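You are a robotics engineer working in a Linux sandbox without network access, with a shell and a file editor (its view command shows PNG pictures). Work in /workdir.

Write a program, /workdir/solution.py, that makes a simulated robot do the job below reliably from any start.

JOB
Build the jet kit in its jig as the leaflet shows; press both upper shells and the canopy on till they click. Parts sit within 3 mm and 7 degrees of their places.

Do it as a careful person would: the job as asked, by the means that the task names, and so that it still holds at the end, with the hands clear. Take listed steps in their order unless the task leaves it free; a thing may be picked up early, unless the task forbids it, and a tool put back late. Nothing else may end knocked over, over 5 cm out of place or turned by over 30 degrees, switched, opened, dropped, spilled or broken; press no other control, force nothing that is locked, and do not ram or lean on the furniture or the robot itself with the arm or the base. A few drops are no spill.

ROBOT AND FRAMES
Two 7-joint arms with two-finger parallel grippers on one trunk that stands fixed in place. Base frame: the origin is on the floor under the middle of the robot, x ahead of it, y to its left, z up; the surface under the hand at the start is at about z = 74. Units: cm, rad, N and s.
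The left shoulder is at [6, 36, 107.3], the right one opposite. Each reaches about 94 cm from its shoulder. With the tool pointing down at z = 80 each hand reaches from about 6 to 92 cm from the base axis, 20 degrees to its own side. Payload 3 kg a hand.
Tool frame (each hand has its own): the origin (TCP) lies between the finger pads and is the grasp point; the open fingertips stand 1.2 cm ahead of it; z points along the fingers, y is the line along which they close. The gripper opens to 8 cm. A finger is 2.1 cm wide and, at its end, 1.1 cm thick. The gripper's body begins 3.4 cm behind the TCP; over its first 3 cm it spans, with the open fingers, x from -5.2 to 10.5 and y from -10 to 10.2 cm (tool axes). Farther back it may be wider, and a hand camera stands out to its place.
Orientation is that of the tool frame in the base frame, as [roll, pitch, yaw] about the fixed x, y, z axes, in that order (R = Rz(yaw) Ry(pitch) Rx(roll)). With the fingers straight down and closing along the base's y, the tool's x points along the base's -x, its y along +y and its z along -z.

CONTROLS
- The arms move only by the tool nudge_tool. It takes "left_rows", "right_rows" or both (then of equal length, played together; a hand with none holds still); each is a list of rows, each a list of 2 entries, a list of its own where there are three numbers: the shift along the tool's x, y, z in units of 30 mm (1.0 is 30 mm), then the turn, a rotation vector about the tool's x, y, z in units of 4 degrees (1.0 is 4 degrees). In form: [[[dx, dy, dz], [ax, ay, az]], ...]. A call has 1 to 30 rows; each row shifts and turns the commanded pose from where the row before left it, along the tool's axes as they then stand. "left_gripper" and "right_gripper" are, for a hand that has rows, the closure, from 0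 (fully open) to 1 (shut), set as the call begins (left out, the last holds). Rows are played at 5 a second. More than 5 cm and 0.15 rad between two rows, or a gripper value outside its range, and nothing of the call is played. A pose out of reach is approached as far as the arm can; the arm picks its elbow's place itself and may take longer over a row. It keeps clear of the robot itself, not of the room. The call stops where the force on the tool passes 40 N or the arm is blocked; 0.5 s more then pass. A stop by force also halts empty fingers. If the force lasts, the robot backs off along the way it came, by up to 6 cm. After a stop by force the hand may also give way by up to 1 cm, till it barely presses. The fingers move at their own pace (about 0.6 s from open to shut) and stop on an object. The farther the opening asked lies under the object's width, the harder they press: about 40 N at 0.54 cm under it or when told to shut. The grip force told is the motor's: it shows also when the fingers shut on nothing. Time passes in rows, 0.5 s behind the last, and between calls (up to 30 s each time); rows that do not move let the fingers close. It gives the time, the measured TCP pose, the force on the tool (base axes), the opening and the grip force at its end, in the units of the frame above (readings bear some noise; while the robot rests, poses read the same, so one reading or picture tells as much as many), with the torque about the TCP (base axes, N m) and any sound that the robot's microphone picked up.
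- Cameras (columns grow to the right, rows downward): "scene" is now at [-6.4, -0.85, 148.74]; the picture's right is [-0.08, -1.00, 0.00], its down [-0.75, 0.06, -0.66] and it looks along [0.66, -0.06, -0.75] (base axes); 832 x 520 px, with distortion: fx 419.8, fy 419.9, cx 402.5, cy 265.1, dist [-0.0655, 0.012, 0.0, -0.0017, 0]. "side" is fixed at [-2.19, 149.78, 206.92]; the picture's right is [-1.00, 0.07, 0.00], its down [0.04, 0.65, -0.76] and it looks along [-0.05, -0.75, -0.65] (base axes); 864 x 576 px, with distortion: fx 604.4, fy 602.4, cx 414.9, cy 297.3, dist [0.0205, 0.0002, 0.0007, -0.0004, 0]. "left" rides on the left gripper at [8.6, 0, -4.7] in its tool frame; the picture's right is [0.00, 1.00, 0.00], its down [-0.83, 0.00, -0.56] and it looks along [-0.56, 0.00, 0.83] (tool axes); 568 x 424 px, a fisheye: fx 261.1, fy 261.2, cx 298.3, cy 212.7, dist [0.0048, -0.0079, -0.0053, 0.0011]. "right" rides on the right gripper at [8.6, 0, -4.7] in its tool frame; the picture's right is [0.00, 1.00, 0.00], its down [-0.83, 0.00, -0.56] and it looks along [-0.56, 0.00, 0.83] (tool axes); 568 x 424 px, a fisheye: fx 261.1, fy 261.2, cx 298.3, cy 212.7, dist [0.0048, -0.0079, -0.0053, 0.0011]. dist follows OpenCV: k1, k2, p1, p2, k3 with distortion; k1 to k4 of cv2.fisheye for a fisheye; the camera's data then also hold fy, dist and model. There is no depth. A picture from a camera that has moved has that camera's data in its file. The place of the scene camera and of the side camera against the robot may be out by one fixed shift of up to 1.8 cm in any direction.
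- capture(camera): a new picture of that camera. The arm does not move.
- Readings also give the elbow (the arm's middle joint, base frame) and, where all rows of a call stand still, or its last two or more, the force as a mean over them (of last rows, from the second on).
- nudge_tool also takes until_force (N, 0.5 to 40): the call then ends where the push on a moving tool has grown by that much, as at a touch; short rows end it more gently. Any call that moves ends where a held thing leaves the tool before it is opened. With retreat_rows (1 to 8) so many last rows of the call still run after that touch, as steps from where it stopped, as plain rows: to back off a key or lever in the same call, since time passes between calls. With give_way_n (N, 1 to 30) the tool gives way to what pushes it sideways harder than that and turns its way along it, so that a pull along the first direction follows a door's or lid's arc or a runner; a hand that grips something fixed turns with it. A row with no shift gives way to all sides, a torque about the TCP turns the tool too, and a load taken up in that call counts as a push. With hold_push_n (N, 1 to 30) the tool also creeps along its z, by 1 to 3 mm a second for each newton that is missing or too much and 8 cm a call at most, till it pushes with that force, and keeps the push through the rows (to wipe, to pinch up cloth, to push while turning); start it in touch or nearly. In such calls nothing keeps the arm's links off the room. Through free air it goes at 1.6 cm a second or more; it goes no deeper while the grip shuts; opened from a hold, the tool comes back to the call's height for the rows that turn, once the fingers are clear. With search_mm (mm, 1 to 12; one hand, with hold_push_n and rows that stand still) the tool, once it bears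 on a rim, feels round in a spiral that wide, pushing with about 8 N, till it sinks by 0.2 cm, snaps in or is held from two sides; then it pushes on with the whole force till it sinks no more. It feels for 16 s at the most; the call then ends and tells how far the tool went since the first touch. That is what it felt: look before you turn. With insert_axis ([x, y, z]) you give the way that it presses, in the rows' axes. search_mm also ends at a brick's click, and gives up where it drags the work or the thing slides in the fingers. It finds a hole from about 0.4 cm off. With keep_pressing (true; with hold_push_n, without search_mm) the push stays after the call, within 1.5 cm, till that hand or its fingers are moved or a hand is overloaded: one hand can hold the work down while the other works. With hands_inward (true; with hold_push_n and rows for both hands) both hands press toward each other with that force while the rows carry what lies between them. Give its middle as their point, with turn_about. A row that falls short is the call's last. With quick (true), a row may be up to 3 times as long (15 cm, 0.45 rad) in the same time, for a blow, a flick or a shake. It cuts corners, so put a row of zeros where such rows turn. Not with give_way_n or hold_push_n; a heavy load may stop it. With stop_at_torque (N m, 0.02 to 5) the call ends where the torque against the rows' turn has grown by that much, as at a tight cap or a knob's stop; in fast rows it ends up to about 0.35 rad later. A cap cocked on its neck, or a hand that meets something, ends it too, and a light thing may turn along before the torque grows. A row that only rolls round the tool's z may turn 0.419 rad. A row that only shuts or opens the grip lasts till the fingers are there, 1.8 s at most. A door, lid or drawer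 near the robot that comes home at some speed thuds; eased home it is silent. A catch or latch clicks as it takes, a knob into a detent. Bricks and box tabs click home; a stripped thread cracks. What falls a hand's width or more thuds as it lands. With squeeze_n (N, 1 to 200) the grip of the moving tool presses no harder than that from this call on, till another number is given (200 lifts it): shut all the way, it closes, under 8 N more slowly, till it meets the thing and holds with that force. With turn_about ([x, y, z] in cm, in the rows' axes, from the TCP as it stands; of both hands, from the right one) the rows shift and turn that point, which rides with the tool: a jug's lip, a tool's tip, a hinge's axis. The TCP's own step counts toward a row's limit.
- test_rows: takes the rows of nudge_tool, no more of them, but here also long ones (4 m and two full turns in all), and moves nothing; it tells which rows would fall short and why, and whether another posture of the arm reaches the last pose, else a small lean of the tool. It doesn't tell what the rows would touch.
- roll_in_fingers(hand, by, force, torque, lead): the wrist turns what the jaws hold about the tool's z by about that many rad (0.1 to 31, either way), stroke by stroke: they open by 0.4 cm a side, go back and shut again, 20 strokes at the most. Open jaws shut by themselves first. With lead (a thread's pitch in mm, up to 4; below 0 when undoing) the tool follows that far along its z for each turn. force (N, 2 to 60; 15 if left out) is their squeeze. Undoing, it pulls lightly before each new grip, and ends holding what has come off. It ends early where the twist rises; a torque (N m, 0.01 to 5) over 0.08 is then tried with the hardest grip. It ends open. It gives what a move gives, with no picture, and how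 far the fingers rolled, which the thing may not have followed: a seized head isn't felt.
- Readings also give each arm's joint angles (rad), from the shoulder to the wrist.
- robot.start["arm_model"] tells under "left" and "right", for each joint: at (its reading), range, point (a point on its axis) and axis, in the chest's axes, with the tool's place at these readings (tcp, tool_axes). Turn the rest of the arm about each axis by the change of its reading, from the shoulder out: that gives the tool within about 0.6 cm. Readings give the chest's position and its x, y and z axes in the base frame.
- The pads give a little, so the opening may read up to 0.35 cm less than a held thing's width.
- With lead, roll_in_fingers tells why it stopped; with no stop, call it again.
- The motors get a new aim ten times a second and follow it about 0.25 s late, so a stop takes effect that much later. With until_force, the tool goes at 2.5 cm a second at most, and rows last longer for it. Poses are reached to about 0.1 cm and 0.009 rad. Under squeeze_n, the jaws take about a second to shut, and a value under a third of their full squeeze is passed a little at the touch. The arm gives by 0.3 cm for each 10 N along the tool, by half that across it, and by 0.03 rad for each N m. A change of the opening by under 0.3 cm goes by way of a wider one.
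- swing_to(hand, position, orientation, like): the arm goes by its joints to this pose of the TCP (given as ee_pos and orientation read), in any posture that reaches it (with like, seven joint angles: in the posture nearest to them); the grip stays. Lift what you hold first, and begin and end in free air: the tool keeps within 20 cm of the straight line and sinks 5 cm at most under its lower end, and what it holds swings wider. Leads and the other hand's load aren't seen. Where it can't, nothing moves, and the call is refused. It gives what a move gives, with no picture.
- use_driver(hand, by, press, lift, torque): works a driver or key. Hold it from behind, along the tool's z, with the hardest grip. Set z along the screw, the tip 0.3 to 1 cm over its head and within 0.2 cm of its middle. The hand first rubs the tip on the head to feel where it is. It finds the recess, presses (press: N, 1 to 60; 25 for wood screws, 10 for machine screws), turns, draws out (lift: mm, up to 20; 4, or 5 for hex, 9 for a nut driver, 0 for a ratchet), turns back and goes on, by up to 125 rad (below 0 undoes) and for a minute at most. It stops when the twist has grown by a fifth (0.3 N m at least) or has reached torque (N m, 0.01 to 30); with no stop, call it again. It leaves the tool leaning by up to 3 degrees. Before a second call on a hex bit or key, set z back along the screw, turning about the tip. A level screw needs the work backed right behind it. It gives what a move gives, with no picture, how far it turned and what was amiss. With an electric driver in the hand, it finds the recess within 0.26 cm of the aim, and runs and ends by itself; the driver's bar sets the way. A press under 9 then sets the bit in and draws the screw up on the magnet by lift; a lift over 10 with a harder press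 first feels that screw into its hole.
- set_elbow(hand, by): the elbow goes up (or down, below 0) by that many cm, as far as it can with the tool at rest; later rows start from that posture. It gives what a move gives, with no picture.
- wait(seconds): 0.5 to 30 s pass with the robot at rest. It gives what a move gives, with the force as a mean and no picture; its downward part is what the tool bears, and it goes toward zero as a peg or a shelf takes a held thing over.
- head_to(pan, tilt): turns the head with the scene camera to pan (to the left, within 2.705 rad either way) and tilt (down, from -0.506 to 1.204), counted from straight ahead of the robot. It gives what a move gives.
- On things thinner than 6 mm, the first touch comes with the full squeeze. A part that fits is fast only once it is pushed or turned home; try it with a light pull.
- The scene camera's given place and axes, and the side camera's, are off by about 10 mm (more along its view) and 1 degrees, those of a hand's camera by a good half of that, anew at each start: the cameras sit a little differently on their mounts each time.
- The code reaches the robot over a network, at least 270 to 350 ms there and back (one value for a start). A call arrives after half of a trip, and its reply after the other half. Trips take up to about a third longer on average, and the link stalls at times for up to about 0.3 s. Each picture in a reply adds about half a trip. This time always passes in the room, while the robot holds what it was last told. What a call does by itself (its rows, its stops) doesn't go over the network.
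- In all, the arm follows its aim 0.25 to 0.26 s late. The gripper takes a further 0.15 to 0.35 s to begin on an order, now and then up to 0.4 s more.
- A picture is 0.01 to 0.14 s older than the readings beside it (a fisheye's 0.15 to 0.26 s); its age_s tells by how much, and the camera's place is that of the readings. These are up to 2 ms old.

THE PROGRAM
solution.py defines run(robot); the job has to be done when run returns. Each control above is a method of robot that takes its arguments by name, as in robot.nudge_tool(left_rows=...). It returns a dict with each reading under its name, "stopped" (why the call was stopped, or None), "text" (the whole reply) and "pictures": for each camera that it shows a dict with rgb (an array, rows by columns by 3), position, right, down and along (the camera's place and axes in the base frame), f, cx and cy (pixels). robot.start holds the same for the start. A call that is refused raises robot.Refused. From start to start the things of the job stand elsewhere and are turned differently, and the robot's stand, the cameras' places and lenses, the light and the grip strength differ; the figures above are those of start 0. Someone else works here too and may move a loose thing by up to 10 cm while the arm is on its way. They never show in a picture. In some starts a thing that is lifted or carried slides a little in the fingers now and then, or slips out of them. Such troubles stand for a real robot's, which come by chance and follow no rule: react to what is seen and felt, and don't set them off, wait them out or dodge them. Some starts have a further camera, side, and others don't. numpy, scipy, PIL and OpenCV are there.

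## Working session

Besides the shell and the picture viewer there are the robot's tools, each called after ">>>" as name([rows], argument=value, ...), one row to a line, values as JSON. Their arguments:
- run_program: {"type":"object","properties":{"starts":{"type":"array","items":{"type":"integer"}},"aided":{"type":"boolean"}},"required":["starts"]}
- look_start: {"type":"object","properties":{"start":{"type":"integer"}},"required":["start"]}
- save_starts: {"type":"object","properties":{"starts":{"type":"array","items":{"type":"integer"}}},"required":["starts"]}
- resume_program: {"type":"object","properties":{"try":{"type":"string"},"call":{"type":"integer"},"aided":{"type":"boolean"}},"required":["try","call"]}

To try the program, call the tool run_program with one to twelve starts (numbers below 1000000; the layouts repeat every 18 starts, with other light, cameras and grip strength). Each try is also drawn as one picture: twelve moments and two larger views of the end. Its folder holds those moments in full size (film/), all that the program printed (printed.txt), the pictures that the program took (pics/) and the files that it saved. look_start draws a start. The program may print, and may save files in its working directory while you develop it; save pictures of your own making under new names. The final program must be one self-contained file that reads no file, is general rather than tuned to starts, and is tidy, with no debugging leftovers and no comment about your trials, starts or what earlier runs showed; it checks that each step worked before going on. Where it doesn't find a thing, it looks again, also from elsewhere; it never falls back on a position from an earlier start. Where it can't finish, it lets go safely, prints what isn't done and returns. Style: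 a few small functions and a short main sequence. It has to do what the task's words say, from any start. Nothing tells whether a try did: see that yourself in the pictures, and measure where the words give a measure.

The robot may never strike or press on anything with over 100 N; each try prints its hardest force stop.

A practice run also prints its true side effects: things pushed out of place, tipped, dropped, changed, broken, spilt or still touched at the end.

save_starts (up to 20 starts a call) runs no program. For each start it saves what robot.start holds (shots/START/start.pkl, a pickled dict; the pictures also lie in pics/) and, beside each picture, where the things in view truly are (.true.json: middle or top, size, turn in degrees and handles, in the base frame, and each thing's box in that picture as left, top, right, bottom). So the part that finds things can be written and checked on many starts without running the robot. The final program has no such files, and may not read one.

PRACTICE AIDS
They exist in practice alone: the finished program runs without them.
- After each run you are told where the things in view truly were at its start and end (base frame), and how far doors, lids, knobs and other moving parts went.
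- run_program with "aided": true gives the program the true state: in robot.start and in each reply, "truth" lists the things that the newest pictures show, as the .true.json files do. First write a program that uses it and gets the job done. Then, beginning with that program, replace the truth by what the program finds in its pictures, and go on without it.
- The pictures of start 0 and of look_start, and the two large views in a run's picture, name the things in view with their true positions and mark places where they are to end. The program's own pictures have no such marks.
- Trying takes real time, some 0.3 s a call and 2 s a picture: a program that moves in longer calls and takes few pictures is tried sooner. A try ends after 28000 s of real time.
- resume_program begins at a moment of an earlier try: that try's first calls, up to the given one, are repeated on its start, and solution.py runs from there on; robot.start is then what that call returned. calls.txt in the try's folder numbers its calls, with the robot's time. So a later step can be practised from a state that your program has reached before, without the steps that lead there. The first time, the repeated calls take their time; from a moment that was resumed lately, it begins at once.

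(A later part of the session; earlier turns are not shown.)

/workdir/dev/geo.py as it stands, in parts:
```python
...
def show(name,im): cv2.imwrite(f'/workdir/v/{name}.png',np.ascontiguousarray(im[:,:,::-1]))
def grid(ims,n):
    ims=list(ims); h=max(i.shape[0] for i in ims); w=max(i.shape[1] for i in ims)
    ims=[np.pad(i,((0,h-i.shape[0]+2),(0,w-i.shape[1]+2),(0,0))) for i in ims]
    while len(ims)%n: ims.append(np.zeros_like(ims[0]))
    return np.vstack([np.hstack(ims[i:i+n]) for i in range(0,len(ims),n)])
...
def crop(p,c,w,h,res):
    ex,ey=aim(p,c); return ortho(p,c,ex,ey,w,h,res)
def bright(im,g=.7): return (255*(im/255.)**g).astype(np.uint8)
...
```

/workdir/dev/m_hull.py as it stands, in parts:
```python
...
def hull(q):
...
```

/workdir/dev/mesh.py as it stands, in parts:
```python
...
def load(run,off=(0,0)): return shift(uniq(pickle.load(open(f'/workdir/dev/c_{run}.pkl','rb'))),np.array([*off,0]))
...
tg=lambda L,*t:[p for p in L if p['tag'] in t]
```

```bash
cd /workdir; cat dev/mesh.py dev/m_hull.py dev/m_parts.py
```

```text
import sys; sys.path.insert(0,'/workdir/dev')
from geo import *
np.set_printoptions(precision=3,suppress=True,linewidth=170)
def loft(rings,col,caps=True):
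    rings=np.array(rings,float); m,n=rings.shape[:2]; cols=[col]*(m-1) if isinstance(col,str) else col
    F=[([i*n+j,i*n+(j+1)%n,(i+1)*n+(j+1)%n,(i+1)*n+j],cols[i]) for i in range(m-1) for j in range(n)]
    if caps: F+=[(list(range(n)),cols[0]),(list(range((m-1)*n,m*n)),cols[-1])]
    return rings.reshape(-1,3),F
def rect(x0,x1,y0,y1,z): return [(x0,y0,z),(x1,y0,z),(x1,y1,z),(x0,y1,z)]
def box(x0,x1,y0,y1,z0,z1,col): return loft([rect(x0,x1,y0,y1,z0),rect(x0,x1,y0,y1,z1)],col)
def cbox(x,y,lx,ly,z0,z1,col): return box(x-lx/2,x+lx/2,y-ly/2,y+ly/2,z0,z1,col)
def crect(x,y,lx,ly,z): return rect(x-lx/2,x+lx/2,y-ly/2,y+ly/2,z)
def lathe(prof,col,y=0,z=0,n=20,caps=True):
    a=np.arange(n)*2*np.pi/n
    return loft([np.c_[np.full(n,x),y+r*np.cos(a),z+r*np.sin(a)] for x,r in prof],col,caps)
def side(poly,y0,y1,col): return loft([[(x,y,z) for x,z in poly] for y in(y0,y1)],col)
def plan(poly,z0,z1,col): return loft([[(x,y,z) for x,y in poly] for z in(z0,z1)],col)
class Mesh:
    def __init__(s,prims,step=.2):
        V=[];F=[];s.col=[];k=0
        for v,f in prims:
            V.append(v); F+=[[i+k for i in a] for a,c in f]; s.col+=[c for a,c in f]; k+=len(v)
        s.V=V=np.vstack(V); s.F=F; E={}
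        s.tri=np.array([(f[0],f[i],f[i+1]) for f in F for i in range(1,len(f)-1)])
        N=np.array([np.cross(V[f]-V[f[0]],np.roll(V[f],-1,0)-V[f[0]]).sum(0) for f in F]); N/=np.linalg.norm(N,axis=1,keepdims=True)+1e-12
        for i,f in enumerate(F):
            for a,b in zip(f,f[1:]+f[:1]): E.setdefault((min(a,b),max(a,b)),[]).append(i)
        C=np.array([V[f].mean(0) for f in F]); rows=[]
        for (a,b),fs in E.items():
            l=np.linalg.norm(V[b]-V[a])
            if l<.06: continue
            t=(V[b]-V[a])/l; w=[np.cross(N[f],t) for f in(fs[0],fs[-1])]; w=[u*np.sign(u@(C[f]-V[a])) for u,f in zip(w,(fs[0],fs[-1]))]
            sharp=w[0]@w[1]>-.8 or s.col[fs[0]]!=s.col[fs[-1]]; n=max(1,round(l/step))
            rows+=[(a,b,(i+.5)/n,sharp,l/n,*t,*w[0],*w[1]) for i in range(n)]
        r=np.array(rows); s.a,s.b=r[:,0].astype(int),r[:,1].astype(int); s.t=r[:,2:3]; s.sharp=r[:,3]>0; s.len=r[:,4]; s.T,s.W0,s.W1=r[:,5:8],r[:,8:11],r[:,11:14]
        s.P=s.pts(V)
    def pts(s,V): return V[s.a]*(1-s.t)+V[s.b]*s.t
    def visible(s,eye,extra=None):
        n=np.cross(s.P-eye,s.T); sil=(n*s.W0).sum(1)*(n*s.W1).sum(1)>0
        i=np.nonzero(sil|s.sharp)[0]; tr=s.V[s.tri]
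        if extra is not None: tr=np.concatenate([tr,extra])
        i=i[~hidden(s.P[i],eye,tr)]; return i,sil[i]
def hidden(P,eye,tr):
    a,b,c=(tr-eye).astype(np.float32).transpose(1,0,2); p=(P-eye).astype(np.float32)
    n=np.cross(b-a,c-a); d=(n*a).sum(1); sg=np.sign(d)[:,None]
    hit=(p@(np.cross(a,b-a)*sg).T>0)&(p@(np.cross(b,c-b)*sg).T>0)&(p@(np.cross(c,a-c)*sg).T>0)&(p@(n*sg).T*.996>abs(d))
    return hit.any(1)
def pose(p=(0,0,0),yaw=0,R=None):
    T=np.eye(4); T[:3,:3]=Rot.from_euler('z',yaw,degrees=True).as_matrix() if R is None else R; T[:3,3]=p; return T
def xf(T,P): return P@T[:3,:3].T+T[:3,3]
def prep(p):
    if 'img' not in p:
        im=p['rgb']; op=cv2.morphologyEx(im,cv2.MORPH_OPEN,np.ones((4,4),np.uint8)[:3,:3]); op=cv2.morphologyEx(im,cv2.MORPH_OPEN,cv2.getStructuringElement(2,(5,5))).astype(np.float32)
        g=(op[...,1]>1.3*op[...,0])&(op[...,2]>1.15*op[...,0])
        p['img']=np.where(cv2.erode(g.astype(np.uint8),np.ones((3,3),np.uint8))[...,None]>0,op,im).astype(np.float32)
    return p['img']
def free(p,uv):
    u,v=uv.T; du=abs(u-298)
    return (v>4)&(np.hypot(u-298,v-212)<265)&((v<262)|((du<75)&(v<370)&(p.get('gap',8)>7))|((du>150)&(v<300)))
def profiles(p,X,Tn,R):
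    uv=proj(p,X); t=proj(p,X+.01*Tn)-uv; sc=np.linalg.norm(t,axis=1); t/=sc[:,None]+1e-9; n=np.c_[-t[:,1],t[:,0]]
    g=np.stack([((proj(p,X+.01*e)-uv)*n).sum(1)*100 for e in np.eye(3)],1)
    d=np.arange(-R-.5,R+.6,.5); im=prep(p); acc=0
    for k in(-1,0,1):
        q=(uv[:,None]+n[:,None]*d[:,None]+k*t[:,None]).astype(np.float32); acc=acc+cv2.remap(im,q[...,0],q[...,1],cv2.INTER_LINEAR)/3
    G=np.linalg.norm(acc[:,2:]-acc[:,:-2],axis=2)/(acc.mean((1,2))[:,None]+25)
    return uv,n,g,d[1:-1],G,sc*100
def peaks(G,d):
    m=(G[:,1:-1]>=G[:,:-2])&(G[:,1:-1]>G[:,2:]); off=.25*(G[:,:-2]-G[:,2:])/np.minimum(G[:,:-2]-2*G[:,1:-1]+G[:,2:],-1e-9)
    return d[1:-1]+np.where(m,off,0), np.where(m,G[:,1:-1]**2/(G[:,1:-1]**2+.12**2),0)
def solve(J,D,S,w0,prior,sigmas):
    x=np.zeros(J.shape[1])
    for sg in sigmas:
        r=D-(J@x)[:,None]; k=S*np.exp(-.5*(r/sg)**2); tot=k.sum(1); w=w0*tot/(tot+.15); tg=(k*D).sum(1)/(tot+1e-12)
        H=(J.T*w)@J; x=np.linalg.solve(H+prior,(J.T*w)@tg)
    return x,H,(w0*np.minimum(tot,1)).sum()/w0.sum()
def fit(build,par,names,L,T,dof=range(6),its=(5,3,2,2),verbose=True,step=.2,reg=30):
    par=dict(par); dof=list(dof); T=T.copy()
    for R in its:
        M=Mesh(build(par),step); dP=[M.pts(np.vstack([v for v,f in build({**par,k:par[k]+.01})]))-M.P for k in names]; Js=[];Ds=[];Ss=[];Ws=[]
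        for p in L:
            i,sil=M.visible(xf(np.linalg.inv(T),p['position'])); X=xf(T,M.P[i]); ok=free(p,proj(p,X)); i=i[ok];X=X[ok]
            if len(i)<3: continue
            uv,n,g,d,G,sc=profiles(p,X,M.T[i]@T[:3,:3].T,R); gl=g@T[:3,:3]
            J=np.c_[gl,np.cross(M.P[i],gl)][:,dof]
            if names: J=np.c_[J,np.stack([(gl*q[i]).sum(1)*100 for q in dP],1)]
            D,S=peaks(G,d); Js.append(J);Ds.append(D);Ss.append(S);Ws.append(np.minimum(sc*M.len[i]/3,1))
        J,D,S,w=map(np.concatenate,(Js,Ds,Ss,Ws))
        x,H,sup=solve(J,D,S,w,np.eye(J.shape[1])*reg,np.geomspace(R*.45,.6,10))
        e=np.zeros(6); e[dof]=x[:len(dof)]; T=T@pose(e[:3],R=Rot.from_rotvec(e[3:]).as_matrix())
        for k,v in zip(names,x[len(dof):]): par[k]+=v
    if verbose:
        print('sup %.2f'%sup,'pos',T[:3,3],'rpy',Rot.from_matrix(T[:3,:3]).as_euler('xyz',degrees=True).round(1))
        sd=np.sqrt(np.diag(np.linalg.inv(H+np.eye(len(H)))))[len(dof):]
        if names: print(', '.join(f'{k}={par[k]:.2f}'+('?' if s>.02 else '') for k,s in zip(names,sd)))
    return par,T
def overlay(M,T,p,w,h,res,c=None,gamma=.8,col=(255,0,255)):
    c=T[:3,3] if c is None else np.array(c,float); ex,ey=aim(p,c); im=np.ascontiguousarray(bright(ortho(p,c,ex,ey,w,h,res),gamma))
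    i,sil=M.visible(xf(np.linalg.inv(T),p['position'])); X=xf(T,M.P[i]); n=np.cross(ex,ey); d=X-p['position']
    Y=p['position']+d*(((c-p['position'])@n)/(d@n))[:,None]-c
    for u,v in zip((Y@ex+w/2)*res-.5,(Y@ey+h/2)*res-.5):
        if 0<=u<im.shape[1]-1 and 0<=v<im.shape[0]-1: im[int(u*0+v):int(v)+2,int(u):int(u)+2]=col
    return im
def load(run,off=(0,0)): return shift(uniq(pickle.load(open(f'/workdir/dev/c_{run}.pkl','rb'))),np.array([*off,0]))
def near(L,c,r=20): return [p for p in L if np.linalg.norm(p['position']-c)<r and free(p,proj(p,np.array([c],float)))[0]]
def top(P,T,z,w,h,res,cx=0,cy=0,pw=14): 
    return ruler(bright(fuse(P,xf(T,np.array([cx,cy,z])),T[:3,0],-T[:3,1],w,h,res,pw),.8),cx-w/2,cy+h/2,res,1,-1)
def sid(P,T,y,w,h,res,cx=0,cz=0,pw=14,flip=False):
    if flip: return ruler(bright(fuse(P,xf(T,np.array([cx,y,cz])),-T[:3,0],-T[:3,2],w,h,res,pw),.8)[:,::-1],cx-w/2,cz+h/2,res,1,-1)
    return ruler(bright(fuse(P,xf(T,np.array([cx,y,cz])),T[:3,0],-T[:3,2],w,h,res,pw),.8),cx-w/2,cz+h/2,res,1,-1)
tg=lambda L,*t:[p for p in L if p['tag'] in t]
from mesh import *
def pocket(q,k,x,y,col='w'):
    lx,ly,h,wl=q[k+'lx'],q[k+'ly'],q[k+'h'],q[k+'w']; z=q['deck']
    return loft([crect(x,y,lx+2*wl,ly+2*wl,z),crect(x,y,lx+2*wl,ly+2*wl,z+h),crect(x,y,lx,ly,z+h),crect(x,y,lx,ly,z)],col,False)
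def hull(q):
    z=q['deck']; P=[]
    P.append(plan([(q['x0'],-q['w0']),(q['x1'],-q['w1']),(q['x2']+.1,-q['w1']),(q['x2']+.1,q['w1']),(q['x1'],q['w1']),(q['x0'],q['w0'])],z-q['thick'],z,'w'))
    P.append(plan([(q['x2'],-q['w2']),(q['x3'],-q['w2']),(q['x4'],-q['w4']),(q['x4'],q['w4']),(q['x3'],q['w2']),(q['x2'],q['w2'])],z-q['thick'],z,'w'))
    for k in'btsa': P.append(pocket(q,k,q[k+'x'],0))
    for k in'ie': P+=[pocket(q,k,q[k+'x'],s*q[k+'y']) for s in(-1,1)]
    P.append(lathe([(q['np0'],q['npr']-.15),(q['np0']+.2,q['npr']),(q['x0']-.4,q['npr'])],'w',0,q['npz']))
    P+=[lathe([(q['tp0'],q['tpr']-.15),(q['tp0']-.2,q['tpr']),(q['x4']+.4,q['tpr'])],'w',s*q['tpy'],q['tpz']) for s in(-1,1)]
    def arch(w,h,e,x):
        a=np.linspace(0,np.pi,15); return [(x,w*np.sign(np.cos(t))*abs(np.cos(t))**e,z+h*np.sin(t)**e) for t in a]+[(x,-w,z-q['thick']),(x,w,z-q['thick'])]
    P.append(loft([arch(q['nbw'],q['nbh'],q['nbe'],x) for x in(q['nb0'],q['nb1'])],'g'))
    P.append(loft([arch(q['tbw'],q['tbh'],q['tbe'],x) for x in(q['tb0'],q['tb1'])],'g'))
    return P
Q=dict(deck=2.5,thick=.5,th=.5,x0=-10,x1=-8,x2=-4.3,x3=15,x4=18.6,w0=1.7,w1=1.95,w2=4.3,w4=3.8,np0=-12,npr=.7,npz=3.7,tp0=20.4,tpr=.6,tpy=1.7,tpz=3.6,
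 nbw=1.7,nbh=2.6,nbe=.7,nb0=-10.4,nb1=-10,tbw=3.8,tbh=2.8,tbe=.5,tb0=18.6,tb1=19,
 bx=-8.57,blx=1.75,bly=1.95,bh=.5,bw=.2,tx=-4.02,tlx=6.15,tly=2.75,th_=0,tw=.2,ix=-1.95,iy=3.05,ilx=3.7,ily=1.65,ih=.4,iw=.2,sx=5.4,slx=2.95,sly=2.85,sh=.5,sw=.2,
 ex=11,ey=1.7,elx=6.8,ely=2.15,eh=.8,ew=.2,ax=16.65,alx=2.5,aly=2.5,ah=.4,aw=.2)
Q.pop('th_')
from mesh import *
def ballast(q): return [cbox(0,0,q['lx'],q['ly'],0,q['h'],'m')]
def tub(q):
    P=[cbox(0,0,q['lx'],q['ly'],0,q['t'],'o')]
    for x in(q['x0'],q['x1']):
        P+=[loft([crect(x,0,q['bx'],q['by'],q['t']),crect(x,0,q['bx'],q['by'],q['h']),crect(x,0,q['wx'],q['wy'],q['h']),crect(x,0,q['wx'],q['wy'],q['wz'])],'o',False),
            cbox(x+q['dx'],0,q['dl'],q['dw'],q['h'],q['dh'],'k')]
    return P
def seat(q):
    return [cbox(0,0,q['lx'],q['ly'],0,q['h'],'k'),box(q['b0'],q['b1'],-q['bw'],q['bw'],q['h'],q['bh'],'k'),box(q['h0'],q['h1'],-q['hw'],q['hw'],q['bh'],q['hh'],'k'),
      box(q['c0'],q['b0'],-q['cw'],q['cw'],q['h'],q['ch'],'c'),box(q['y0'],q['h0'],-q['yw'],q['yw'],q['yz'],q['yz']+.13,'y')]
def intake(q):
    w=q['w']/2
    return [side([(-q['l']/2,0),(q['l']/2,0),(q['l']/2,q['h']),(q['lip'],q['h']),(-q['l']/2,q['k'])],-w,w,'g'),box(q['s0'],q['s1'],-w-.02,w+.02,q['z0'],q['z1'],'r')]
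def spar(q):
    P=[cbox(0,0,q['lx'],q['ly'],0,q['h'],'n')]
    for s in(-1,1): P.append(loft([[(q['bx']+a*w/2,s*y,z) for a,z in((-1,q['z0']),(1,q['z0']),(1,q['z1']),(-1,q['z1']))] for y,w in((q['ly']/2,q['bw']),(q['ty'],q['bw']),(q['ey'],q['ew']))],'n'))
    return P
def tail(q):
    P=[cbox(0,0,q['lx'],q['ly'],0,q['h'],'g')]
    for s in(-1,1):
        P.append(box(q['p0'],q['p1'],s*q['ly']/2,s*q['y1'],q['z0'],q['z1'],'g'))
        f=(q['y2']-q['y1'])/(q['y3']-q['y1']); L=lambda a,b,f:q[a]+(q[b]-q[a])*f
        P.append(loft([[(L('p0','t0',k),s*y,L('z0','z2',k)),(L('r1','t1',k),s*y,L('z0','z2',k)),(L('r1','t1',k),s*y,L('z1','z3',k)),(L('p0','t0',k),s*y,L('z1','z3',k))] for y,k in((q['y1'],0),(q['y2'],f),(q['y3'],1))],['g','r']))
    return P
def engine(q): return [lathe([(-q['l']/2,q['r0']),(-q['l']/2+.25,q['r']),(q['x1'],q['r']),(q['x1']+.05,q['r1']),(q['x2'],q['r1']),(q['x3'],q['r']),(q['x4'],q['r']),(q['l']/2,q['r4'])],['m','m','m','b','b','b','b'],0,0)]
def nozzle(q): return [lathe([(q['d'],q['ri']),(0,q['ri']),(0,q['r']),(q['x1'],q['r1']),(q['l'],q['r2']),(q['l'],q['r2']-.05),(q['d']+.1,q['r2']-.2)],'d')]
def nose(q): return [lathe([(-1.5,q['ri']),(0,q['ri'])]+[(-q['l']*f,q[f'r{i}']) for i,f in enumerate((0,.2,.4,.6,.8,.93,1))],'k')]
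def fin(q):
    sec=lambda a,b,t,z:[(a,0,z),(a+.3*(b-a),t,z),(a+.6*(b-a),t,z),(b,0,z),(a+.6*(b-a),-t,z),(a+.3*(b-a),-t,z)]
    return [loft([sec(q['a0'],q['b0'],q['t0'],q['z0']),sec(q['a1'],q['b1'],q['t1'],q['z1'])],'r'),cbox(0,0,q['tl'],q['tt'],0,q['z0'],'r'),
       side([(q['d0'],q['dz0']),(q['d1'],q['dz0']),(q['d2'],q['dz1']),(q['d3'],q['dz1'])],-.21,.21,'w')]
def wing(q,s=1):
    def sec(y):
        f=y/q['span']; a,b,t=(q[i]+(q[j]-q[i])*f for i,j in(('a0','a1'),('b0','b1'),('t0','t1')))
        return [(a+u*(b-a),s*y,v*t) for u,v in((0,0),(q['u1'],1),(q['u2'],1),(1,0),(q['u2'],-1),(q['u1'],-1))]
    hole=[(x*q['sw']/2,-s*.01,z*q['sh']/2) for x,z in((-1,-1),(1,-1),(1,1),(-1,1))]
    return [loft([sec(0),sec(q['ty']),sec(q['span'])],['g','r']),loft([hole,np.array(hole)+[0,s*.02,0]],'d')]
def arch(x,w,h,e,n=13,z=0):
    a=np.linspace(0,np.pi,n); return [(x,w*np.sign(np.cos(t))*abs(np.cos(t))**e,z+h*abs(np.sin(t))**e) for t in a]
P0=dict(ballast=dict(lx=1.6,ly=1.8,h=1.5),
 tub=dict(lx=6,ly=2.6,t=.2,x0=-1.45,x1=1.45,bx=2.65,by=2.55,h=1.45,wx=1.6,wy=1.6,wz=.25,dx=-1.1,dl=.35,dw=2,dh=2.1),
 seat=dict(lx=1.4,ly=1.4,h=1,b0=.15,b1=.7,bw=.68,bh=2.4,h0=0,h1=.7,hw=.48,hh=3,c0=-.65,cw=.55,ch=1.15,y0=-.13,yw=.35,yz=2.8),
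 intake=dict(w=1.5,l=3.6,h=2.3,lip=-2.7,k=.4,s0=-1.6,s1=-1.3,z0=.7,z1=2.1),
 spar=dict(lx=2.8,ly=2.8,h=2.3,bx=0,bw=2.2,z0=.95,z1=1.4,ty=7.8,ey=8.2,ew=1.9),
 tail=dict(lx=2.4,ly=2.4,h=1.8,p0=-1.35,p1=1.4,y1=4.35,z0=.4,z1=.8,y2=8.6,y3=9.5,t0=2.45,t1=4.3,r1=1.9,z2=.5,z3=.7),
 engine=dict(l=6.6,r0=.88,r=1,x1=-1.3,r1=.92,x2=-.6,x3=0,x4=2.8,r4=.88),
 nozzle=dict(d=1.5,ri=.65,r=1.1,x1=1.2,r1=1.1,l=2.6,r2=.85),
 nose=dict(ri=.75,l=5.6,r0=1.7,r1=1.65,r2=1.48,r3=1.15,r4=.68,r5=.3,r6=.06),
 fin=dict(a0=-2.5,b0=2.5,t0=.2,z0=.95,a1=1.6,b1=3.8,t1=.12,z1=5.8,tl=3,tt=.3,d0=-.55,d1=1.4,d2=1.65,d3=0,dz0=2.05,dz1=2.85),
 wing=dict(span=11.4,a0=-3.45,b0=3.95,a1=2.7,b1=5.95,t0=.45,t1=.15,u1=.3,u2=.62,ty=10.35,sw=2.3,sh=.55))
```

View /workdir/start0/pics/000_scene.png

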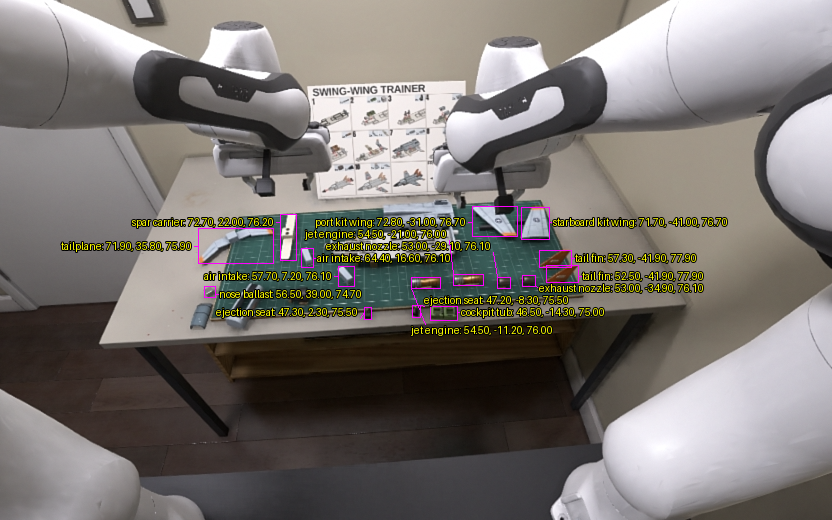

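```bash
cd /workdir; ls v | head -100; cat solution.py | sed -n 66,140p; cat shots/0/pics/*scene.true.json | head -60; python3 -c "
import pickle
print(pickle.load(open('dev/parts.pkl','rb'))); print(pickle.load(open('dev/hull.pkl','rb')))"
```

```text
a.png
b.png
scenes0.png
scenes1.png
scenes2.png
Bot.swing=swing; Bot.verbose=False
def run(robot):
    b=Bot(robot); b.verbose=True
    T=robot.start['truth']
    w=[t for t in T if t['name']=='port kit wing'][0]
    o=np.array(w['centre'])-[72.8,-31,76.7]
    h='right'
    b.swing('left',[35,50,100],DOWN)
    def V(t,d,az,tilt,tag):
        R=rz(az)@ry(34.2-tilt)@DOWN; p=np.array(t,float)-d*(R@CAMR)[:,2]-R@CAMP
        p0,R0=b.cmd[h]; b.go(h,[p0[0],p0[1],max(p0[2],92)],settle=0)
        if b.swing(h,[p[0],p[1],max(p[2],92)],R): b.go(h,p); b.snap(h,tag)
    c=o+[76,-9,77.5]
    for a in[(c,18,0,0),(c+[0,6,0],15,0,0),(c-[0,6,0],15,0,0),(c+[0,5,0],16,0,45),(c-[0,5,0],16,0,45),(c-[0,9,0],13,90,55),(c-[0,9,0],14,60,60),(c-[0,7,1],11,90,30),(c+[0,10,0],14,-90,55),(c+[0,10,0],15,-70,66),(c,19,180,25)]: V(*a,'rear')
    c=o+[66,-41,76.7]
    for a in[(c+[0,1,0],13,-35,60),(c+[0,1,0],10,-60,55),(c+[0,1,0],19,0,55),(c+[5,0,0],14,0,0),(c+[5,0,0],14,90,50),(c+[5,0,0],14,-90,50),(c+[5,0,0],14,180,40)]: V(*a,'swing')
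    b.verbose=False
    c=o+[77,-30,76.7]
    for a in[(c,13,120,55),(c,13,-110,50),(c-[4,1,0],14,0,50),(c-[4,1,0],14,90,50)]: V(*a,'pwing')
    c=o+[52.5,-41.9,78]
    for a in[(c,14,0,66),(c,12,20,50),(c,12,70,55),(c,13,-40,55)]: V(*a,'fin')
    # the other gripper
    b.go(h,[50,-20,100],settle=0); b.swing('left',[45,15,95],DOWN); b.go('left',[45,15,95]); 
    for a in[([45,15,99],30,90,85),([45,15,99],30,45,85),([45,15,97],27,120,75)]: V(*a,'grip'); b.log[-1]['other']=b.pose('left')
    b.swing('left',[45,15,95],rz(-90)@DOWN); b.go('left',[45,15,95],grip=.8)
    for a in[([45,15,99],33,90,85),([45,15,97],30,90,100)]: V(*a,'grip'); b.log[-1]['other']=b.pose('left')
    b.save()
    b.swing(h,[55,-15,90],rz(90)@DOWN)
    rng=np.random.default_rng(0)
    for i in range(8):
        t=np.array([55,-15,88])+rng.uniform(-3,3,3); E=[]
        b.go(h,t); E.append(b.pose(h)[0]-t)
        for k in range(3): b.go(h,b.cmd[h][0]-E[-1],settle=1); E.append(b.pose(h)[0]-t)
        r=Rot.from_matrix(b.pose(h)[1]@b.cmd[h][1].T).as_rotvec()
        b.go(h,b.cmd[h][0]-[0,0,1.5],step=.3); E.append(b.pose(h)[0]-t+[0,0,1.5])
        print(' '.join(str((e*100).round().astype(int).tolist()).replace(' ','') for e in E),r)
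{"time_s": 0.0, "things": [{"name": "nose ballast", "centre": [56.5, 39.0, 74.7], "size": [1.6, 1.8, 1.5], "yaw": -143.0, "tilt": 0, "foot_top_z": [74.0, 75.5], "box": [204, 286, 215, 297]}, {"name": "cockpit tub", "centre": [46.5, -14.3, 75.0], "size": [6.0, 2.6, 2.1], "yaw": 83.0, "tilt": 0, "foot_top_z": [74.0, 76.1], "box": [430, 306, 457, 320]}, {"name": "ejection seat", "centre": [47.3, 2.3, 75.5], "size": [1.4, 1.4, 3.0], "yaw": -3.0, "tilt": 0, "foot_top_z": [74.0, 77.0], "box": [364, 307, 371, 319]}, {"name": "ejection seat", "centre": [47.2, -8.3, 75.5], "size": [1.4, 1.4, 3.0], "yaw": -111.0, "tilt": 0, "foot_top_z": [74.0, 77.0], "box": [412, 305, 420, 317]}, {"name": "air intake", "centre": [64.4, 16.6, 76.1], "size": [4.5, 1.5, 2.3], "yaw": -160.0, "tilt": 0, "foot_top_z": [75.0, 77.3], "box": [301, 248, 313, 267]}, {"name": "jet engine", "centre": [54.5, -11.2, 76.0], "size": [2.0, 2.0, 6.6], "yaw": -180.0, "tilt": 90, "foot_top_z": [75.0, 77.0], "box": [411, 277, 440, 288]}, {"name": "exhaust nozzle", "centre": [53.0, -29.1, 76.1], "size": [2.2, 2.2, 2.6], "yaw": 18.0, "tilt": 90, "foot_top_z": [75.0, 77.2], "box": [497, 277, 510, 288]}, {"name": "port kit wing", "centre": [72.8, -31.0, 76.7], "size": [9.4, 11.4, 0.9], "yaw": -90.0, "tilt": 0, "foot_top_z": [76.2, 77.1], "box": [472, 206, 517, 236]}, {"name": "tail fin", "centre": [52.5, -41.9, 77.9], "size": [6.3, 0.4, 5.8], "yaw": -90.0, "tilt": 0, "foot_top_z": [75.0, 80.8], "box": [546, 265, 578, 282]}, {"name": "air intake", "centre": [57.7, 7.2, 76.1], "size": [4.5, 1.5, 2.3], "yaw": -148.0, "tilt": 0, "foot_top_z": [75.0, 77.3], "box": [338, 266, 354, 286]}, {"name": "jet engine", "centre": [54.5, -21.0, 76.0], "size": [2.0, 2.0, 6.6], "yaw": -180.0, "tilt": 90, "foot_top_z": [75.0, 77.0], "box": [453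, 274, 483, 285]}, {"name": "exhaust nozzle", "centre": [53.0, -34.9, 76.1], "size": [2.2, 2.2, 2.6], "yaw": 18.0, "tilt": 90, "foot_top_z": [75.0, 77.2], "box": [522, 275, 535, 286]}, {"name": "starboard kit wing", "centre": [71.7, -41.0, 76.7], "size": [9.4, 11.4, 0.9], "yaw": -90.0, "tilt": 0, "foot_top_z": [76.2, 77.1], "box": [521, 207, 549, 239]}, {"name": "tail fin", "centre": [57.3, -41.9, 77.9], "size": [6.3, 0.4, 5.8], "yaw": -90.0, "tilt": 0, "foot_top_z": [75.0, 80.8], "box": [539, 250, 571, 267]}, {"name": "spar carrier", "centre": [72.7, 22.0, 76.2], "size": [2.8, 16.4, 2.3], "yaw": -90.0, "tilt": 0, "foot_top_z": [75.0, 77.3], "box": [280, 214, 296, 260]}, {"name": "tailplane", "centre": [71.9, 35.8, 75.9], "size": [5.7, 19.0, 1.8], "yaw": -151.0, "tilt": 0, "foot_top_z": [75.0, 76.8], "box": [198, 228, 273, 263]}]}{'ballast': ({'lx': np.float64(1.5931088150350725), 'ly': np.float64(1.7824491776898916), 'h': np.float64(1.525074117708267)}, array([[-0.80237272,  0.59682327,  0.        , 30.69445008],
       [-0.59682327, -0.80237272,  0.        , -8.19274036],
       [ 0.        ,  0.        ,  1.        , 75.        ],
       [ 0.        ,  0.        ,  0.        ,  1.        ]])), 'tub': ({'lx': np.float64(5.778990437752968), 'ly': np.float64(2.2960644228832754), 't': np.float64(0.08626404947382156), 'x0': np.float64(-1.2665985020741428), 'x1': np.float64(1.526739562460943), 'bx': np.float64(2.5561099444707875), 'by': np.float64(2.5230904762255935), 'h': np.float64(1.5728101045737928), 'wx': np.float64(1.6518474218522479), 'wy': np.float64(1.6563893287667477), 'wz': 0.25, 'dx': np.float64(-1.1425338922046073), 'dl': np.float64(0.34984408044882737), 'dw': np.float64(1.9301090080047643), 'dh': np.float64(2.1264952790220017)}, array([[-7.95249883e-04,  9.99999684e-01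,  0.00000000e+00,
         2.63580171e+01],
       [-9.99999684e-01, -7.95249883e-04,  0.00000000e+00,
         1.30570004e+01],
       [ 0.00000000e+00,  0.00000000e+00,  1.00000000e+00,
         7.40000000e+01],
       [ 0.00000000e+00,  0.00000000e+00,  0.00000000e+00,
         1.00000000e+00]])), 'seat': ({'lx': np.float64(1.399119796266249), 'ly': np.float64(1.372665384087657), 'h': np.float64(1.1833504939623811), 'b0': np.float64(0.10768425898162512), 'b1': np.float64(0.6888960415324098), 'bw': np.float64(0.6798348847077617), 'bh': np.float64(2.5013419275888364), 'h0': np.float64(0.012086776227442144), 'h1': np.float64(0.6655997396500639), 'hw': np.float64(0.4537712113906145), 'hh': np.float64(3.003874818326759), 'c0': np.float64(-0.6031649937655346), 'cw': np.float64(0.6795115132758894), 'ch': np.float64(1.29458552440358), 'y0': np.float64(-0.07398832756289568), 'yw': np.float64(0.3117355469909049), 'yz': np.float64(2.8833236979861154)}, array([[-0.28927554,  0.95724587,  0.        , 38.3818068 ],
       [-0.95724587, -0.28927554,  0.        , 32.11790305],
       [ 0.        ,  0.        ,  1.        , 75.        ],
       [ 0.        ,  0.        ,  0.        ,  1.        ]])), 'intake': ({'w': np.float64(1.478601566750638), 'l': np.float64(3.5307614041158764), 'h': np.float64(2.2022974318797126), 'lip': np.float64(-2.7188458550403714), 'k': np.float64(0.32997468582631057), 's0': np.float64(-1.62836314973772), 's1': np.float64(-1.3329926541456336), 'z0': np.float64(0.7409221508620704), 'z1': np.float64(2.187659928197761)}, array([[-0.63670038, -0.77111129,  0.        , 36.06140597],
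       [ 0.77111129, -0.63670038,  0.        , 11.44451479],
       [ 0.        ,  0.        ,  1.        , 75.        ],
       [ 0.        ,  0.        ,  0.        ,  1.        ]])), 'spar': ({'lx': np.float64(2.800682625873757), 'ly': np.float64(2.782024345922852), 'h': np.float64(2.3306015755775644), 'bx': np.float64(-0.008077293258513323), 'bw': np.float64(2.224947901339027), 'z0': np.float64(1.1590327899332662), 'z1': np.float64(1.1590353380981981), 'ty': np.float64(7.791642298210179), 'ey': np.float64(8.210186267026002), 'ew': np.float64(1.7138681592110176)}, array([[-0.24580993,  0.96931805,  0.        , 53.26763196],
       [-0.96931805, -0.24580993,  0.        , 33.11686175],
       [ 0.        ,  0.        ,  1.        , 75.        ],
       [ 0.        ,  0.        ,  0.        ,  1.        ]])), 'tail': ({'lx': np.float64(2.3872483306150123), 'ly': np.float64(2.391476506429316), 'h': np.float64(1.822482346517479), 'p0': np.float64(-1.3992672675861693), 'p1': np.float64(1.4064629778448745), 'y1': np.float64(4.4305642607259275), 'z0': np.float64(0.5527997008121031), 'z1': np.float64(0.8430847457425016), 'y2': np.float64(8.578409664498384), 'y3': np.float64(9.503433729998328), 't0': np.float64(2.4996854918150726), 't1': np.float64(4.31148676258825), 'r1': np.float64(1.926028691325554), 'z2': np.float64(0.7930900853080208), 'z3': np.float64(0.7559405665381302)}, array([[-9.73732412e-05,  9.99999995e-01,  0.00000000e+00,
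         5.16707567e+01],
       [-9.99999995e-01, -9.73732412e-05,  0.00000000e+00,
         4.35226055e+01],
       [ 0.00000000e+00,  0.00000000e+00,  1.00000000e+00,
         7.50000000e+01],
       [ 0.00000000e+00,  0.00000000e+00,  0.00000000e+00,
         1.00000000e+00]])), 'engine': ({'l': np.float64(6.645520531068753), 'r0': np.float64(0.7970983593890909), 'r': np.float64(1.008249502129062), 'x1': np.float64(-1.207443641385112), 'r1': np.float64(0.8694048274150579), 'x2': np.float64(-0.44941189304488743), 'x3': np.float64(0.21168347465535173), 'x4': np.float64(3.044542100405164), 'r4': np.float64(0.8486871061703045)}, array([[-8.12370959e-04,  9.99999670e-01, -2.16700963e-05,
         5.45133260e+01],
       [-9.99999670e-01, -8.12370493e-04,  2.14848675e-05,
        -1.11702624e+01],
       [ 2.14672563e-05,  2.16875429e-05,  1.00000000e+00,
         7.60142466e+01],
       [ 0.00000000e+00,  0.00000000e+00,  0.00000000e+00,
         1.00000000e+00]])), 'nozzle': ({'d': 1.5, 'ri': np.float64(0.6610824864986207), 'r': np.float64(1.1530961562180788), 'x1': np.float64(1.0753519037445556), 'r1': np.float64(1.1897700293979518), 'l': np.float64(2.58895103868652), 'r2': np.float64(0.9088146807464551)}, array([[-8.77700685e-03,  9.99961480e-01,  4.59564858e-05,
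         5.30559744e+01],
       [-9.99714182e-01, -8.77585826e-03,  2.22382106e-02,
        -2.78438599e+01],
       [ 2.22377573e-02,  1.49241576e-04,  9.99752699e-01,
         7.60856009e+01],
       [ 0.00000000e+00,  0.00000000e+00,  0.00000000e+00,
         1.00000000e+00]])), 'nose': ({'ri': np.float64(0.7333023753649429), 'l': np.float64(5.492163828173106), 'r0': np.float64(1.6963062941211848), 'r1': np.float64(1.6386858949192755), 'r2': np.float64(1.455246940504084), 'r3': np.float64(1.1121490701553438), 'r4': np.float64(0.6386842819348961), 'r5': np.float64(0.24271832718722802), 'r6': np.float64(-0.17764103066190876)}, array([[-1.70724569e-03,  9.99998543e-01,  7.19645201e-06,
         3.24650874e+01],
       [-9.99959125e-01, -1.70724229e-03,  8.87887891e-03,
         2.55177794e+01],
       [ 8.87887826e-03,  7.96226992e-06,  9.99960582e-01,
         7.67253505e+01],
       [ 0.00000000e+00,  0.00000000e+00,  0.00000000e+00,
         1.00000000e+00]])), 'fin': ({'a0': np.float64(-2.5948485375276986), 'b0': np.float64(2.6277070636755284), 't0': np.float64(0.3234038916692534), 'z0': np.float64(0.9186391505697726), 'a1': np.float64(1.5506336965102858), 'b1': np.float64(3.817229230005389), 't1': np.float64(0.14481092947215635), 'z1': np.float64(5.821534589680079), 'tl': 3, 'tt': 0.3, 'd0': np.float64(-0.5254718960549816), 'd1': np.float64(1.4903054719939026), 'd2': np.float64(1.7531484436786442), 'd3': np.float64(0.04659423029816714), 'dz0': np.float64(2.2284952178842357), 'dz1': np.float64(2.973860889183186)}, array([[-1.03348028e-02,  9.99946594e-01,  0.00000000e+00,
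         5.73810216e+01],
       [-9.99946594e-01, -1.03348028e-02,  0.00000000e+00,
        -4.12812319e+01],
       [ 0.00000000e+00,  0.00000000e+00,  1.00000000e+00,
         7.50000000e+01],
       [ 0.00000000e+00,  0.00000000e+00,  0.00000000e+00,
         1.00000000e+00]])), 'wing': ({'span': np.float64(11.409969242956903), 'a0': np.float64(-3.9526971454410913), 'b0': np.float64(3.9277661355894105), 'a1': np.float64(2.6222839903498536), 'b1': np.float64(5.9110354703205745), 't0': np.float64(0.40865216443112123), 't1': np.float64(0.16501910367059694), 'u1': np.float64(0.2418162540997917), 'u2': np.float64(0.6812793020049231), 'ty': np.float64(10.406587637987094), 'sw': np.float64(2.3119523323294193), 'sh': np.float64(0.8253349504709419)}, array([[ 9.93021852e-04,  9.99999507e-01,  0.00000000e+00,
         6.60052894e+01],
       [-9.99999507e-01,  9.93021852e-04,  0.00000000e+00,
        -3.98253183e+01],
       [ 0.00000000e+00,  0.00000000e+00,  1.00000000e+00,
         7.67394036e+01],
       [ 0.00000000e+00,  0.00000000e+00,  0.00000000e+00,
         1.00000000e+00]]))}
({'deck': np.float64(2.6284028656765273), 'thick': np.float64(0.5719190333778531), 'th': np.float64(0.3513944203586111), 'x0': np.float64(-10.073394534736854), 'x1': np.float64(-8.011636659894675), 'x2': np.float64(-4.211684743408862), 'x3': np.float64(15.001089256757886), 'x4': np.float64(18.59330251880811), 'w0': np.float64(1.7322849438177594), 'w1': np.float64(1.9520902285075559), 'w2': np.float64(4.307096124569375), 'w4': np.float64(3.84724266424328), 'np0': np.float64(-12.016590198823401), 'npr': np.float64(0.702641086731411), 'npz': np.float64(3.4044711941371553), 'tp0': np.float64(20.495851224764888), 'tpr': np.float64(0.5958066998938287), 'tpy': np.float64(1.69977310443899), 'tpz': np.float64(3.865243427832819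), 'nbw': np.float64(1.7215630129785644), 'nbh': np.float64(2.376568169922894), 'nbe': np.float64(0.6004842547405277), 'nb0': np.float64(-10.410662672690808), 'nb1': np.float64(-10.048392185782982), 'tbw': np.float64(3.7105537973666944), 'tbh': np.float64(2.615093009905724), 'tbe': np.float64(0.3985613641969867), 'tb0': np.float64(18.58909600871529), 'tb1': np.float64(18.997722132688963), 'bx': np.float64(-8.589424849999908), 'blx': np.float64(1.7982433332141248), 'bly': np.float64(1.9510749858306178), 'bh': np.float64(0.3609901207124715), 'bw': np.float64(0.1532328492602037), 'tx': np.float64(-4.012746656366898), 'tlx': np.float64(6.147456064964537), 'tly': np.float64(2.7823654767488573), 'tw': np.float64(0.13367237358489745), 'ix': np.float64(-1.9128531904133605), 'iy': np.float64(3.08604902846925), 'ilx': np.float64(3.8070134918156513), 'ily': np.float64(1.723202841402082), 'ih': np.float64(0.25083161085247113), 'iw': np.float64(0.003899756853459504), 'sx': np.float64(5.386358949416375), 'slx': np.float64(2.8899605612364017), 'sly': np.float64(2.9619378504175518), 'sh': np.float64(0.4542034903441342), 'sw': np.float64(0.1328420340404262), 'ex': np.float64(10.986997909963062), 'ey': np.float64(1.6962696655630443), 'elx': np.float64(6.705902742709734), 'ely': np.float64(2.1110488010358717), 'eh': np.float64(0.6767258426764536), 'ew': np.float64(0.22876166617734767), 'ax': np.float64(16.65220330279252), 'alx': np.float64(2.5829830609439166), 'aly': np.float64(2.571826237370748), 'ah': np.float64(0.29627034901457183), 'aw': np.float64(0.021406910315767008)}, array([[ 3.69112372e-04,  9.99999932e-01,  0.00000000e+00,
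         6.55017958e+01],
       [-9.99999932e-01,  3.69112372e-04,  0.00000000e+00,
         4.42995462e-07],
       [ 0.00000000e+00,  0.00000000e+00,  1.00000000e+00,
         7.50000000e+01],
       [ 0.00000000e+00,  0.00000000e+00,  0.00000000e+00,
         1.00000000e+00]]))
```

```bash
cd /workdir/dev; cat > /tmp/a.py <<'E'
import sys; sys.path.insert(0,'/workdir/dev')
from mesh import *
L=load('007_start10')
for i,p in enumerate(L): print(i,p['tag'],p['position'],np.array(p['along']))
L=load('008_start12',(-10,5))
for i,p in enumerate(L): print(i,p['tag'],p['position'],np.array(p['along']))
E
python3 /tmp/a.py; ls ../runs/*/pics | head -80
```

```text
0 ballast [ 24.624 -14.188  82.006] [ 0.538  0.554 -0.635]
1 ballast [ 21.561 -17.085  80.654] [ 0.643  0.655 -0.396]
2 ballast [22.13  -8.116 82.055] [ 0.775  0.01  -0.632]
3 ballast [30.011 -8.107 89.342] [ 0.013  0.007 -1.   ]
4 ballast [17.851 -8.056 80.674] [ 0.919  0.008 -0.395]
5 ballast [24.731 -2.085 82.046] [ 0.556 -0.536 -0.635]
6 ballast [30.822  0.337 82.025] [ 0.007 -0.777 -0.63 ]
7 ballast [30.754  4.453 80.604] [ 0.008 -0.917 -0.4  ]
8 ballast [36.758 -2.177 82.145] [-0.541 -0.554 -0.633]
9 ballast [39.21  -8.225 82.096] [-0.775 -0.014 -0.632]
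10 ballast [31.347 -8.373 89.379] [-0.017 -0.007 -1.   ]
11 tub [35.551 12.799 82.135] [-0.774 -0.005 -0.633]
12 tub [33.765 12.904 84.936] [-0.579 -0.007 -0.815]
13 tub [33.134 19.429 81.966] [-0.539 -0.554 -0.635]
14 tub [26.52  22.278 81.885] [ 0.005 -0.776 -0.63 ]
15 tub [26.403 26.539 80.224] [ 0.01  -0.919 -0.395]
16 tub [19.88  19.563 81.956] [ 0.552 -0.541 -0.634]
17 tub [17.137 13.014 81.936] [ 0.772  0.009 -0.635]
18 tub [25.79  12.985 89.624] [ 0.011  0.016 -1.   ]
19 tub [12.778 13.113 80.464] [ 0.917  0.01  -0.398]
20 tub [19.854  6.414 82.086] [ 0.538  0.556 -0.634]
21 tub [17.396  4.097 80.759] [ 0.625  0.636 -0.452]
22 intake [29.711  4.633 83.285] [ 0.543  0.555 -0.63 ]
23 intake [27.999  3.143 82.376] [ 0.605  0.609 -0.513]
24 intake [27.25  11.086 82.906] [ 0.775  0.014 -0.632]
25 intake [29.375 11.174 85.736] [ 0.557  0.012 -0.83 ]
26 intake [22.729 11.221 81.554] [ 0.918  0.007 -0.397]
27 intake [29.888 17.801 83.196] [ 0.552 -0.54  -0.635]
28 intake [36.463 20.471 83.115] [ 0.011 -0.774 -0.633]
29 intake [36.5   24.714 81.315] [ 0.004 -0.921 -0.39 ]
30 intake [43.017 17.656 83.085] [-0.544 -0.557 -0.627]
31 intake [45.718 11.067 83.125] [-0.776 -0.006 -0.631]
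32 intake [37.167 10.993 90.801] [-0.016 -0.015 -1.   ]
33 seat [46.919 31.942 82.826] [-0.775 -0.012 -0.631]
34 seat [44.327 31.924 86.519] [-0.485 -0.013 -0.874]
35 seat [44.5   37.975 82.865] [-0.542 -0.556 -0.629]
36 seat [38.464 40.737 82.815] [ 0.013 -0.777 -0.629]
37 seat [38.442 44.997 81.504] [ 0.007 -0.919 -0.393]
38 seat [32.393 38.261 82.785] [ 0.556 -0.541 -0.631]
39 seat [29.817 32.152 82.916] [ 0.772  0.009 -0.635]
40 seat [37.651 32.195 90.162] [ 0.014  0.014 -1.   ]
41 seat [26.407 32.172 82.567] [ 0.862  0.013 -0.507]
42 seat [32.208 26.196 82.896] [ 0.544  0.554 -0.63 ]
43 seat [29.49  23.157 81.685] [ 0.641  0.658 -0.395]
44 nose [25.848 21.905 83.586] [ 0.541  0.556 -0.63 ]
45 nose [22.831 18.827 81.715] [ 0.643  0.656 -0.395]
46 nose [23.248 28.474 83.366] [ 0.773  0.009 -0.634]
47 nose [31.82  28.385 91.125] [ 0.01   0.013 -1.   ]
48 nose [23.164 28.448 86.362] [ 0.619  0.01  -0.785]
49 nose [23.574 31.186 85.308] [ 0.65  -0.205 -0.732]
50 nose [32.561 37.579 83.355] [ 0.009 -0.775 -0.631]
51 nose [32.601 41.87  81.754] [ 0.01  -0.918 -0.396]
52 nose [39.119 34.87  83.305] [-0.54  -0.557 -0.631]
53 nose [41.728 28.235 83.335] [-0.776 -0.014 -0.63 ]
54 nose [39.897 28.298 85.859] [-0.597 -0.01  -0.802]
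55 front [46.109 41.847 84.045] [-0.775 -0.007 -0.632]
56 front [43.789 42.077 87.214] [-0.563 -0.011 -0.826]
57 front [43.242 49.431 83.956] [-0.54  -0.554 -0.634]
58 front [36.214 52.451 83.906] [ 0.008 -0.774 -0.633]
59 front [36.123 56.779 82.044] [ 0.007 -0.919 -0.395]
60 front [28.902 49.475 83.956] [ 0.556 -0.537 -0.634]
61 front [25.895 42.402 84.016] [ 0.771  0.009 -0.637]
62 front [29.359 42.403 87.921] [ 0.48   0.012 -0.877]
63 front [23.857 42.482 84.472] [ 0.795  0.01  -0.606]
64 front [28.809 35.216 84.115] [ 0.541  0.558 -0.629]
65 front [26.654 33.067 82.828] [ 0.618  0.631 -0.469]
66 canopy [38.196 42.533 81.966] [ 0.539  0.556 -0.633]
67 canopy [35.098 39.454 80.554] [ 0.642  0.655 -0.399]
68 canopy [35.546 49.265 82.076] [ 0.772  0.009 -0.636]
69 canopy [44.169 49.233 89.725] [ 0.009  0.006 -1.   ]
70 canopy [31.384 49.232 80.483] [ 0.915  0.006 -0.403]
71 canopy [38.344 55.852 82.076] [ 0.55  -0.539 -0.638]
72 canopy [45.13  58.421 82.085] [ 0.005 -0.773 -0.634]
73 canopy [45.097 62.719 80.334] [ 0.007 -0.918 -0.395]
74 canopy [51.63  55.535 81.965] [-0.542 -0.558 -0.629]
75 canopy [54.288 49.042 82.076] [-0.777 -0.014 -0.63 ]
76 canopy [45.645 48.911 89.617] [-0.02  -0.013 -1.   ]
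77 tail [62.446 41.976 84.085] [-0.778 -0.012 -0.629]
78 tail [52.395 42.093 92.347] [-0.022 -0.012 -1.   ]
79 tail [59.318 49.755 83.985] [-0.546 -0.554 -0.628]
80 tail [51.789 53.008 84.075] [ 0.003 -0.776 -0.631]
81 tail [51.907 57.529 81.984] [ 0.003 -0.918 -0.396]
82 tail [44.111 49.943 83.996] [ 0.553 -0.54  -0.635]
83 tail [40.807 42.332 84.096] [ 0.772  0.006 -0.636]
84 tail [50.988 42.374 92.497] [ 0.006  0.007 -1.   ]
85 tail [36.185 42.263 82.083] [ 0.916  0.01  -0.402]
86 tail [43.927 34.652 84.016] [ 0.541  0.553 -0.633]
87 tail [40.45  31.324 82.064] [ 0.642  0.655 -0.398]
88 spar [45.357 25.484 84.396] [ 0.54   0.556 -0.632]
89 spar [42.198 22.395 82.354] [ 0.641  0.656 -0.399]
90 spar [42.497 33.284 84.376] [ 0.772  0.009 -0.635]
91 spar [52.55  33.312 92.744] [ 0.011  0.007 -1.   ]
92 spar [37.796 33.234 82.454] [ 0.916  0.012 -0.401]
93 spar [45.548 40.945 84.344] [ 0.554 -0.544 -0.63 ]
94 spar [53.327 44.03  84.355] [ 0.003 -0.775 -0.632]
95 spar [53.305 48.488 82.204] [ 0.008 -0.919 -0.395]
96 spar [61.038 40.787 84.365] [-0.544 -0.555 -0.629]
97 spar [64.046 33.054 84.335] [-0.778 -0.013 -0.629]
98 spar [53.974 33.045 92.655] [-0.023 -0.01  -1.   ]
0 rear [64.497 -4.285 89.616] [ 0.698 -0.    -0.716]
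1 rear [ 64.637 -14.255  89.596] [ 0.698  0.    -0.716]
2 rear [ 76.125 -28.963  85.744] [ 0.002  0.81  -0.587]
3 rear [ 69.907 -29.008  85.134] [ 0.432  0.742 -0.512]
4 rear [ 76.256 -21.617  86.907] [-0.     0.49  -0.872]
5 rear [75.706 12.696 86.393] [-0.002 -0.812 -0.583]
6 rear [71.015 14.203 84.289] [ 0.308 -0.855 -0.417]
7 rear [83.987 -8.913 95.542] [-0.411 -0.    -0.911]
8 swing [ 56.385 -33.54   83.944] [ 0.702 -0.495 -0.512]
9 swing [ 61.726 -32.73   83.113] [ 0.405 -0.703 -0.584]
10 swing [ 50.122 -40.176  88.301] [ 0.814 -0.001 -0.581]
11 swing [ 71.411 -41.442  91.468] [-0.014 -0.005 -1.   ]
12 swing [ 71.266 -52.043  86.466] [ 0.002  0.76  -0.65 ]
13 swing [ 70.825 -30.029  86.447] [-0.    -0.759 -0.651]
14 swing [ 80.139 -40.757  88.079] [-0.636  0.004 -0.771]
15 pwing [ 82.625 -39.444  84.982] [-0.404  0.706 -0.581]
16 pwing [ 80.245 -20.255  86.038] [-0.262 -0.713 -0.651]
17 pwing [ 62.101 -31.38   86.419] [ 0.757 -0.005 -0.653]
18 pwing [ 73.302 -42.169  86.478] [ 0.003  0.758 -0.653]
19 fin [ 39.372 -42.113  84.58 ] [ 0.908 -0.001 -0.419]
20 fin [ 43.734 -45.364  86.529] [ 0.713  0.253 -0.654]
21 fin [ 49.214 -51.578  85.732] [ 0.281  0.763 -0.582]
22 fin [ 43.997 -35.124  86.053] [ 0.622 -0.523 -0.583]
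23 grip [ 55.223 -20.501 102.076] [ 0.003  0.995 -0.097]
24 grip [ 33.589 -11.727 102.055] [ 0.707  0.7   -0.096]
25 grip [ 68.531 -12.983 104.599] [-0.478  0.836 -0.268]
26 grip [ 55.214 -23.521 102.345] [ 0.003  0.995 -0.097]
27 grip [ 55.224 -20.32   92.128] [0.003 0.988 0.157]
../runs/002_start6/pics:
000_left.json
000_left.png
000_right.json
000_right.png
000_scene.json
000_scene.png
000_side.json
000_side.png

../runs/003_start3/pics:
000_left.json
000_left.png
000_right.json
000_right.png
000_scene.json
000_scene.png
000_side.json
000_side.png
003_left.json
003_left.png
006_left.json
006_left.png
008_left.json
008_left.png
010_left.json
010_left.png
013_left.json
013_left.png
015_left.json
015_left.png
017_left.json
017_left.png
020_left.json
020_left.png
022_left.json
022_left.png
024_left.json
024_left.png
027_left.json
027_left.png
029_left.json
029_left.png

../runs/004_start7/pics:
000_left.json
000_left.png
000_right.json
000_right.png
000_scene.json
000_scene.png
000_side.json
000_side.png
052_left.json
052_left.png
055_left.json
055_left.png
059_left.json
059_left.png
062_left.json
062_left.png
066_left.json
066_left.png
069_left.json
069_left.png
075_right.json
075_right.png
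078_right.json
078_right.png
082_right.json
082_right.png
086_right.json
086_right.png
089_right.json
089_right.png
093_right.json
093_right.png

../runs/005_start10/pics:
000_left.json
```

```bash
cd /workdir/dev; cat > /tmp/a.py <<'E'
import sys; sys.path.insert(0,'/workdir/dev')
from mesh import *
L=load('007_start10')
show('a',grid([bright(crop(p,[36,42.3,76],15,10,32)) for p in tg(L,'front')]+[bright(crop(L[72],[36,42.3,76],15,10,32))],3))
show('b',grid([bright(crop(L[i],[52,52,75.5],11,8,40)) for i in (69,71,72,74,75,76,78,79,80,82,84,94)],3))
E
python3 /tmp/a.py
```

```text
(no output)
```

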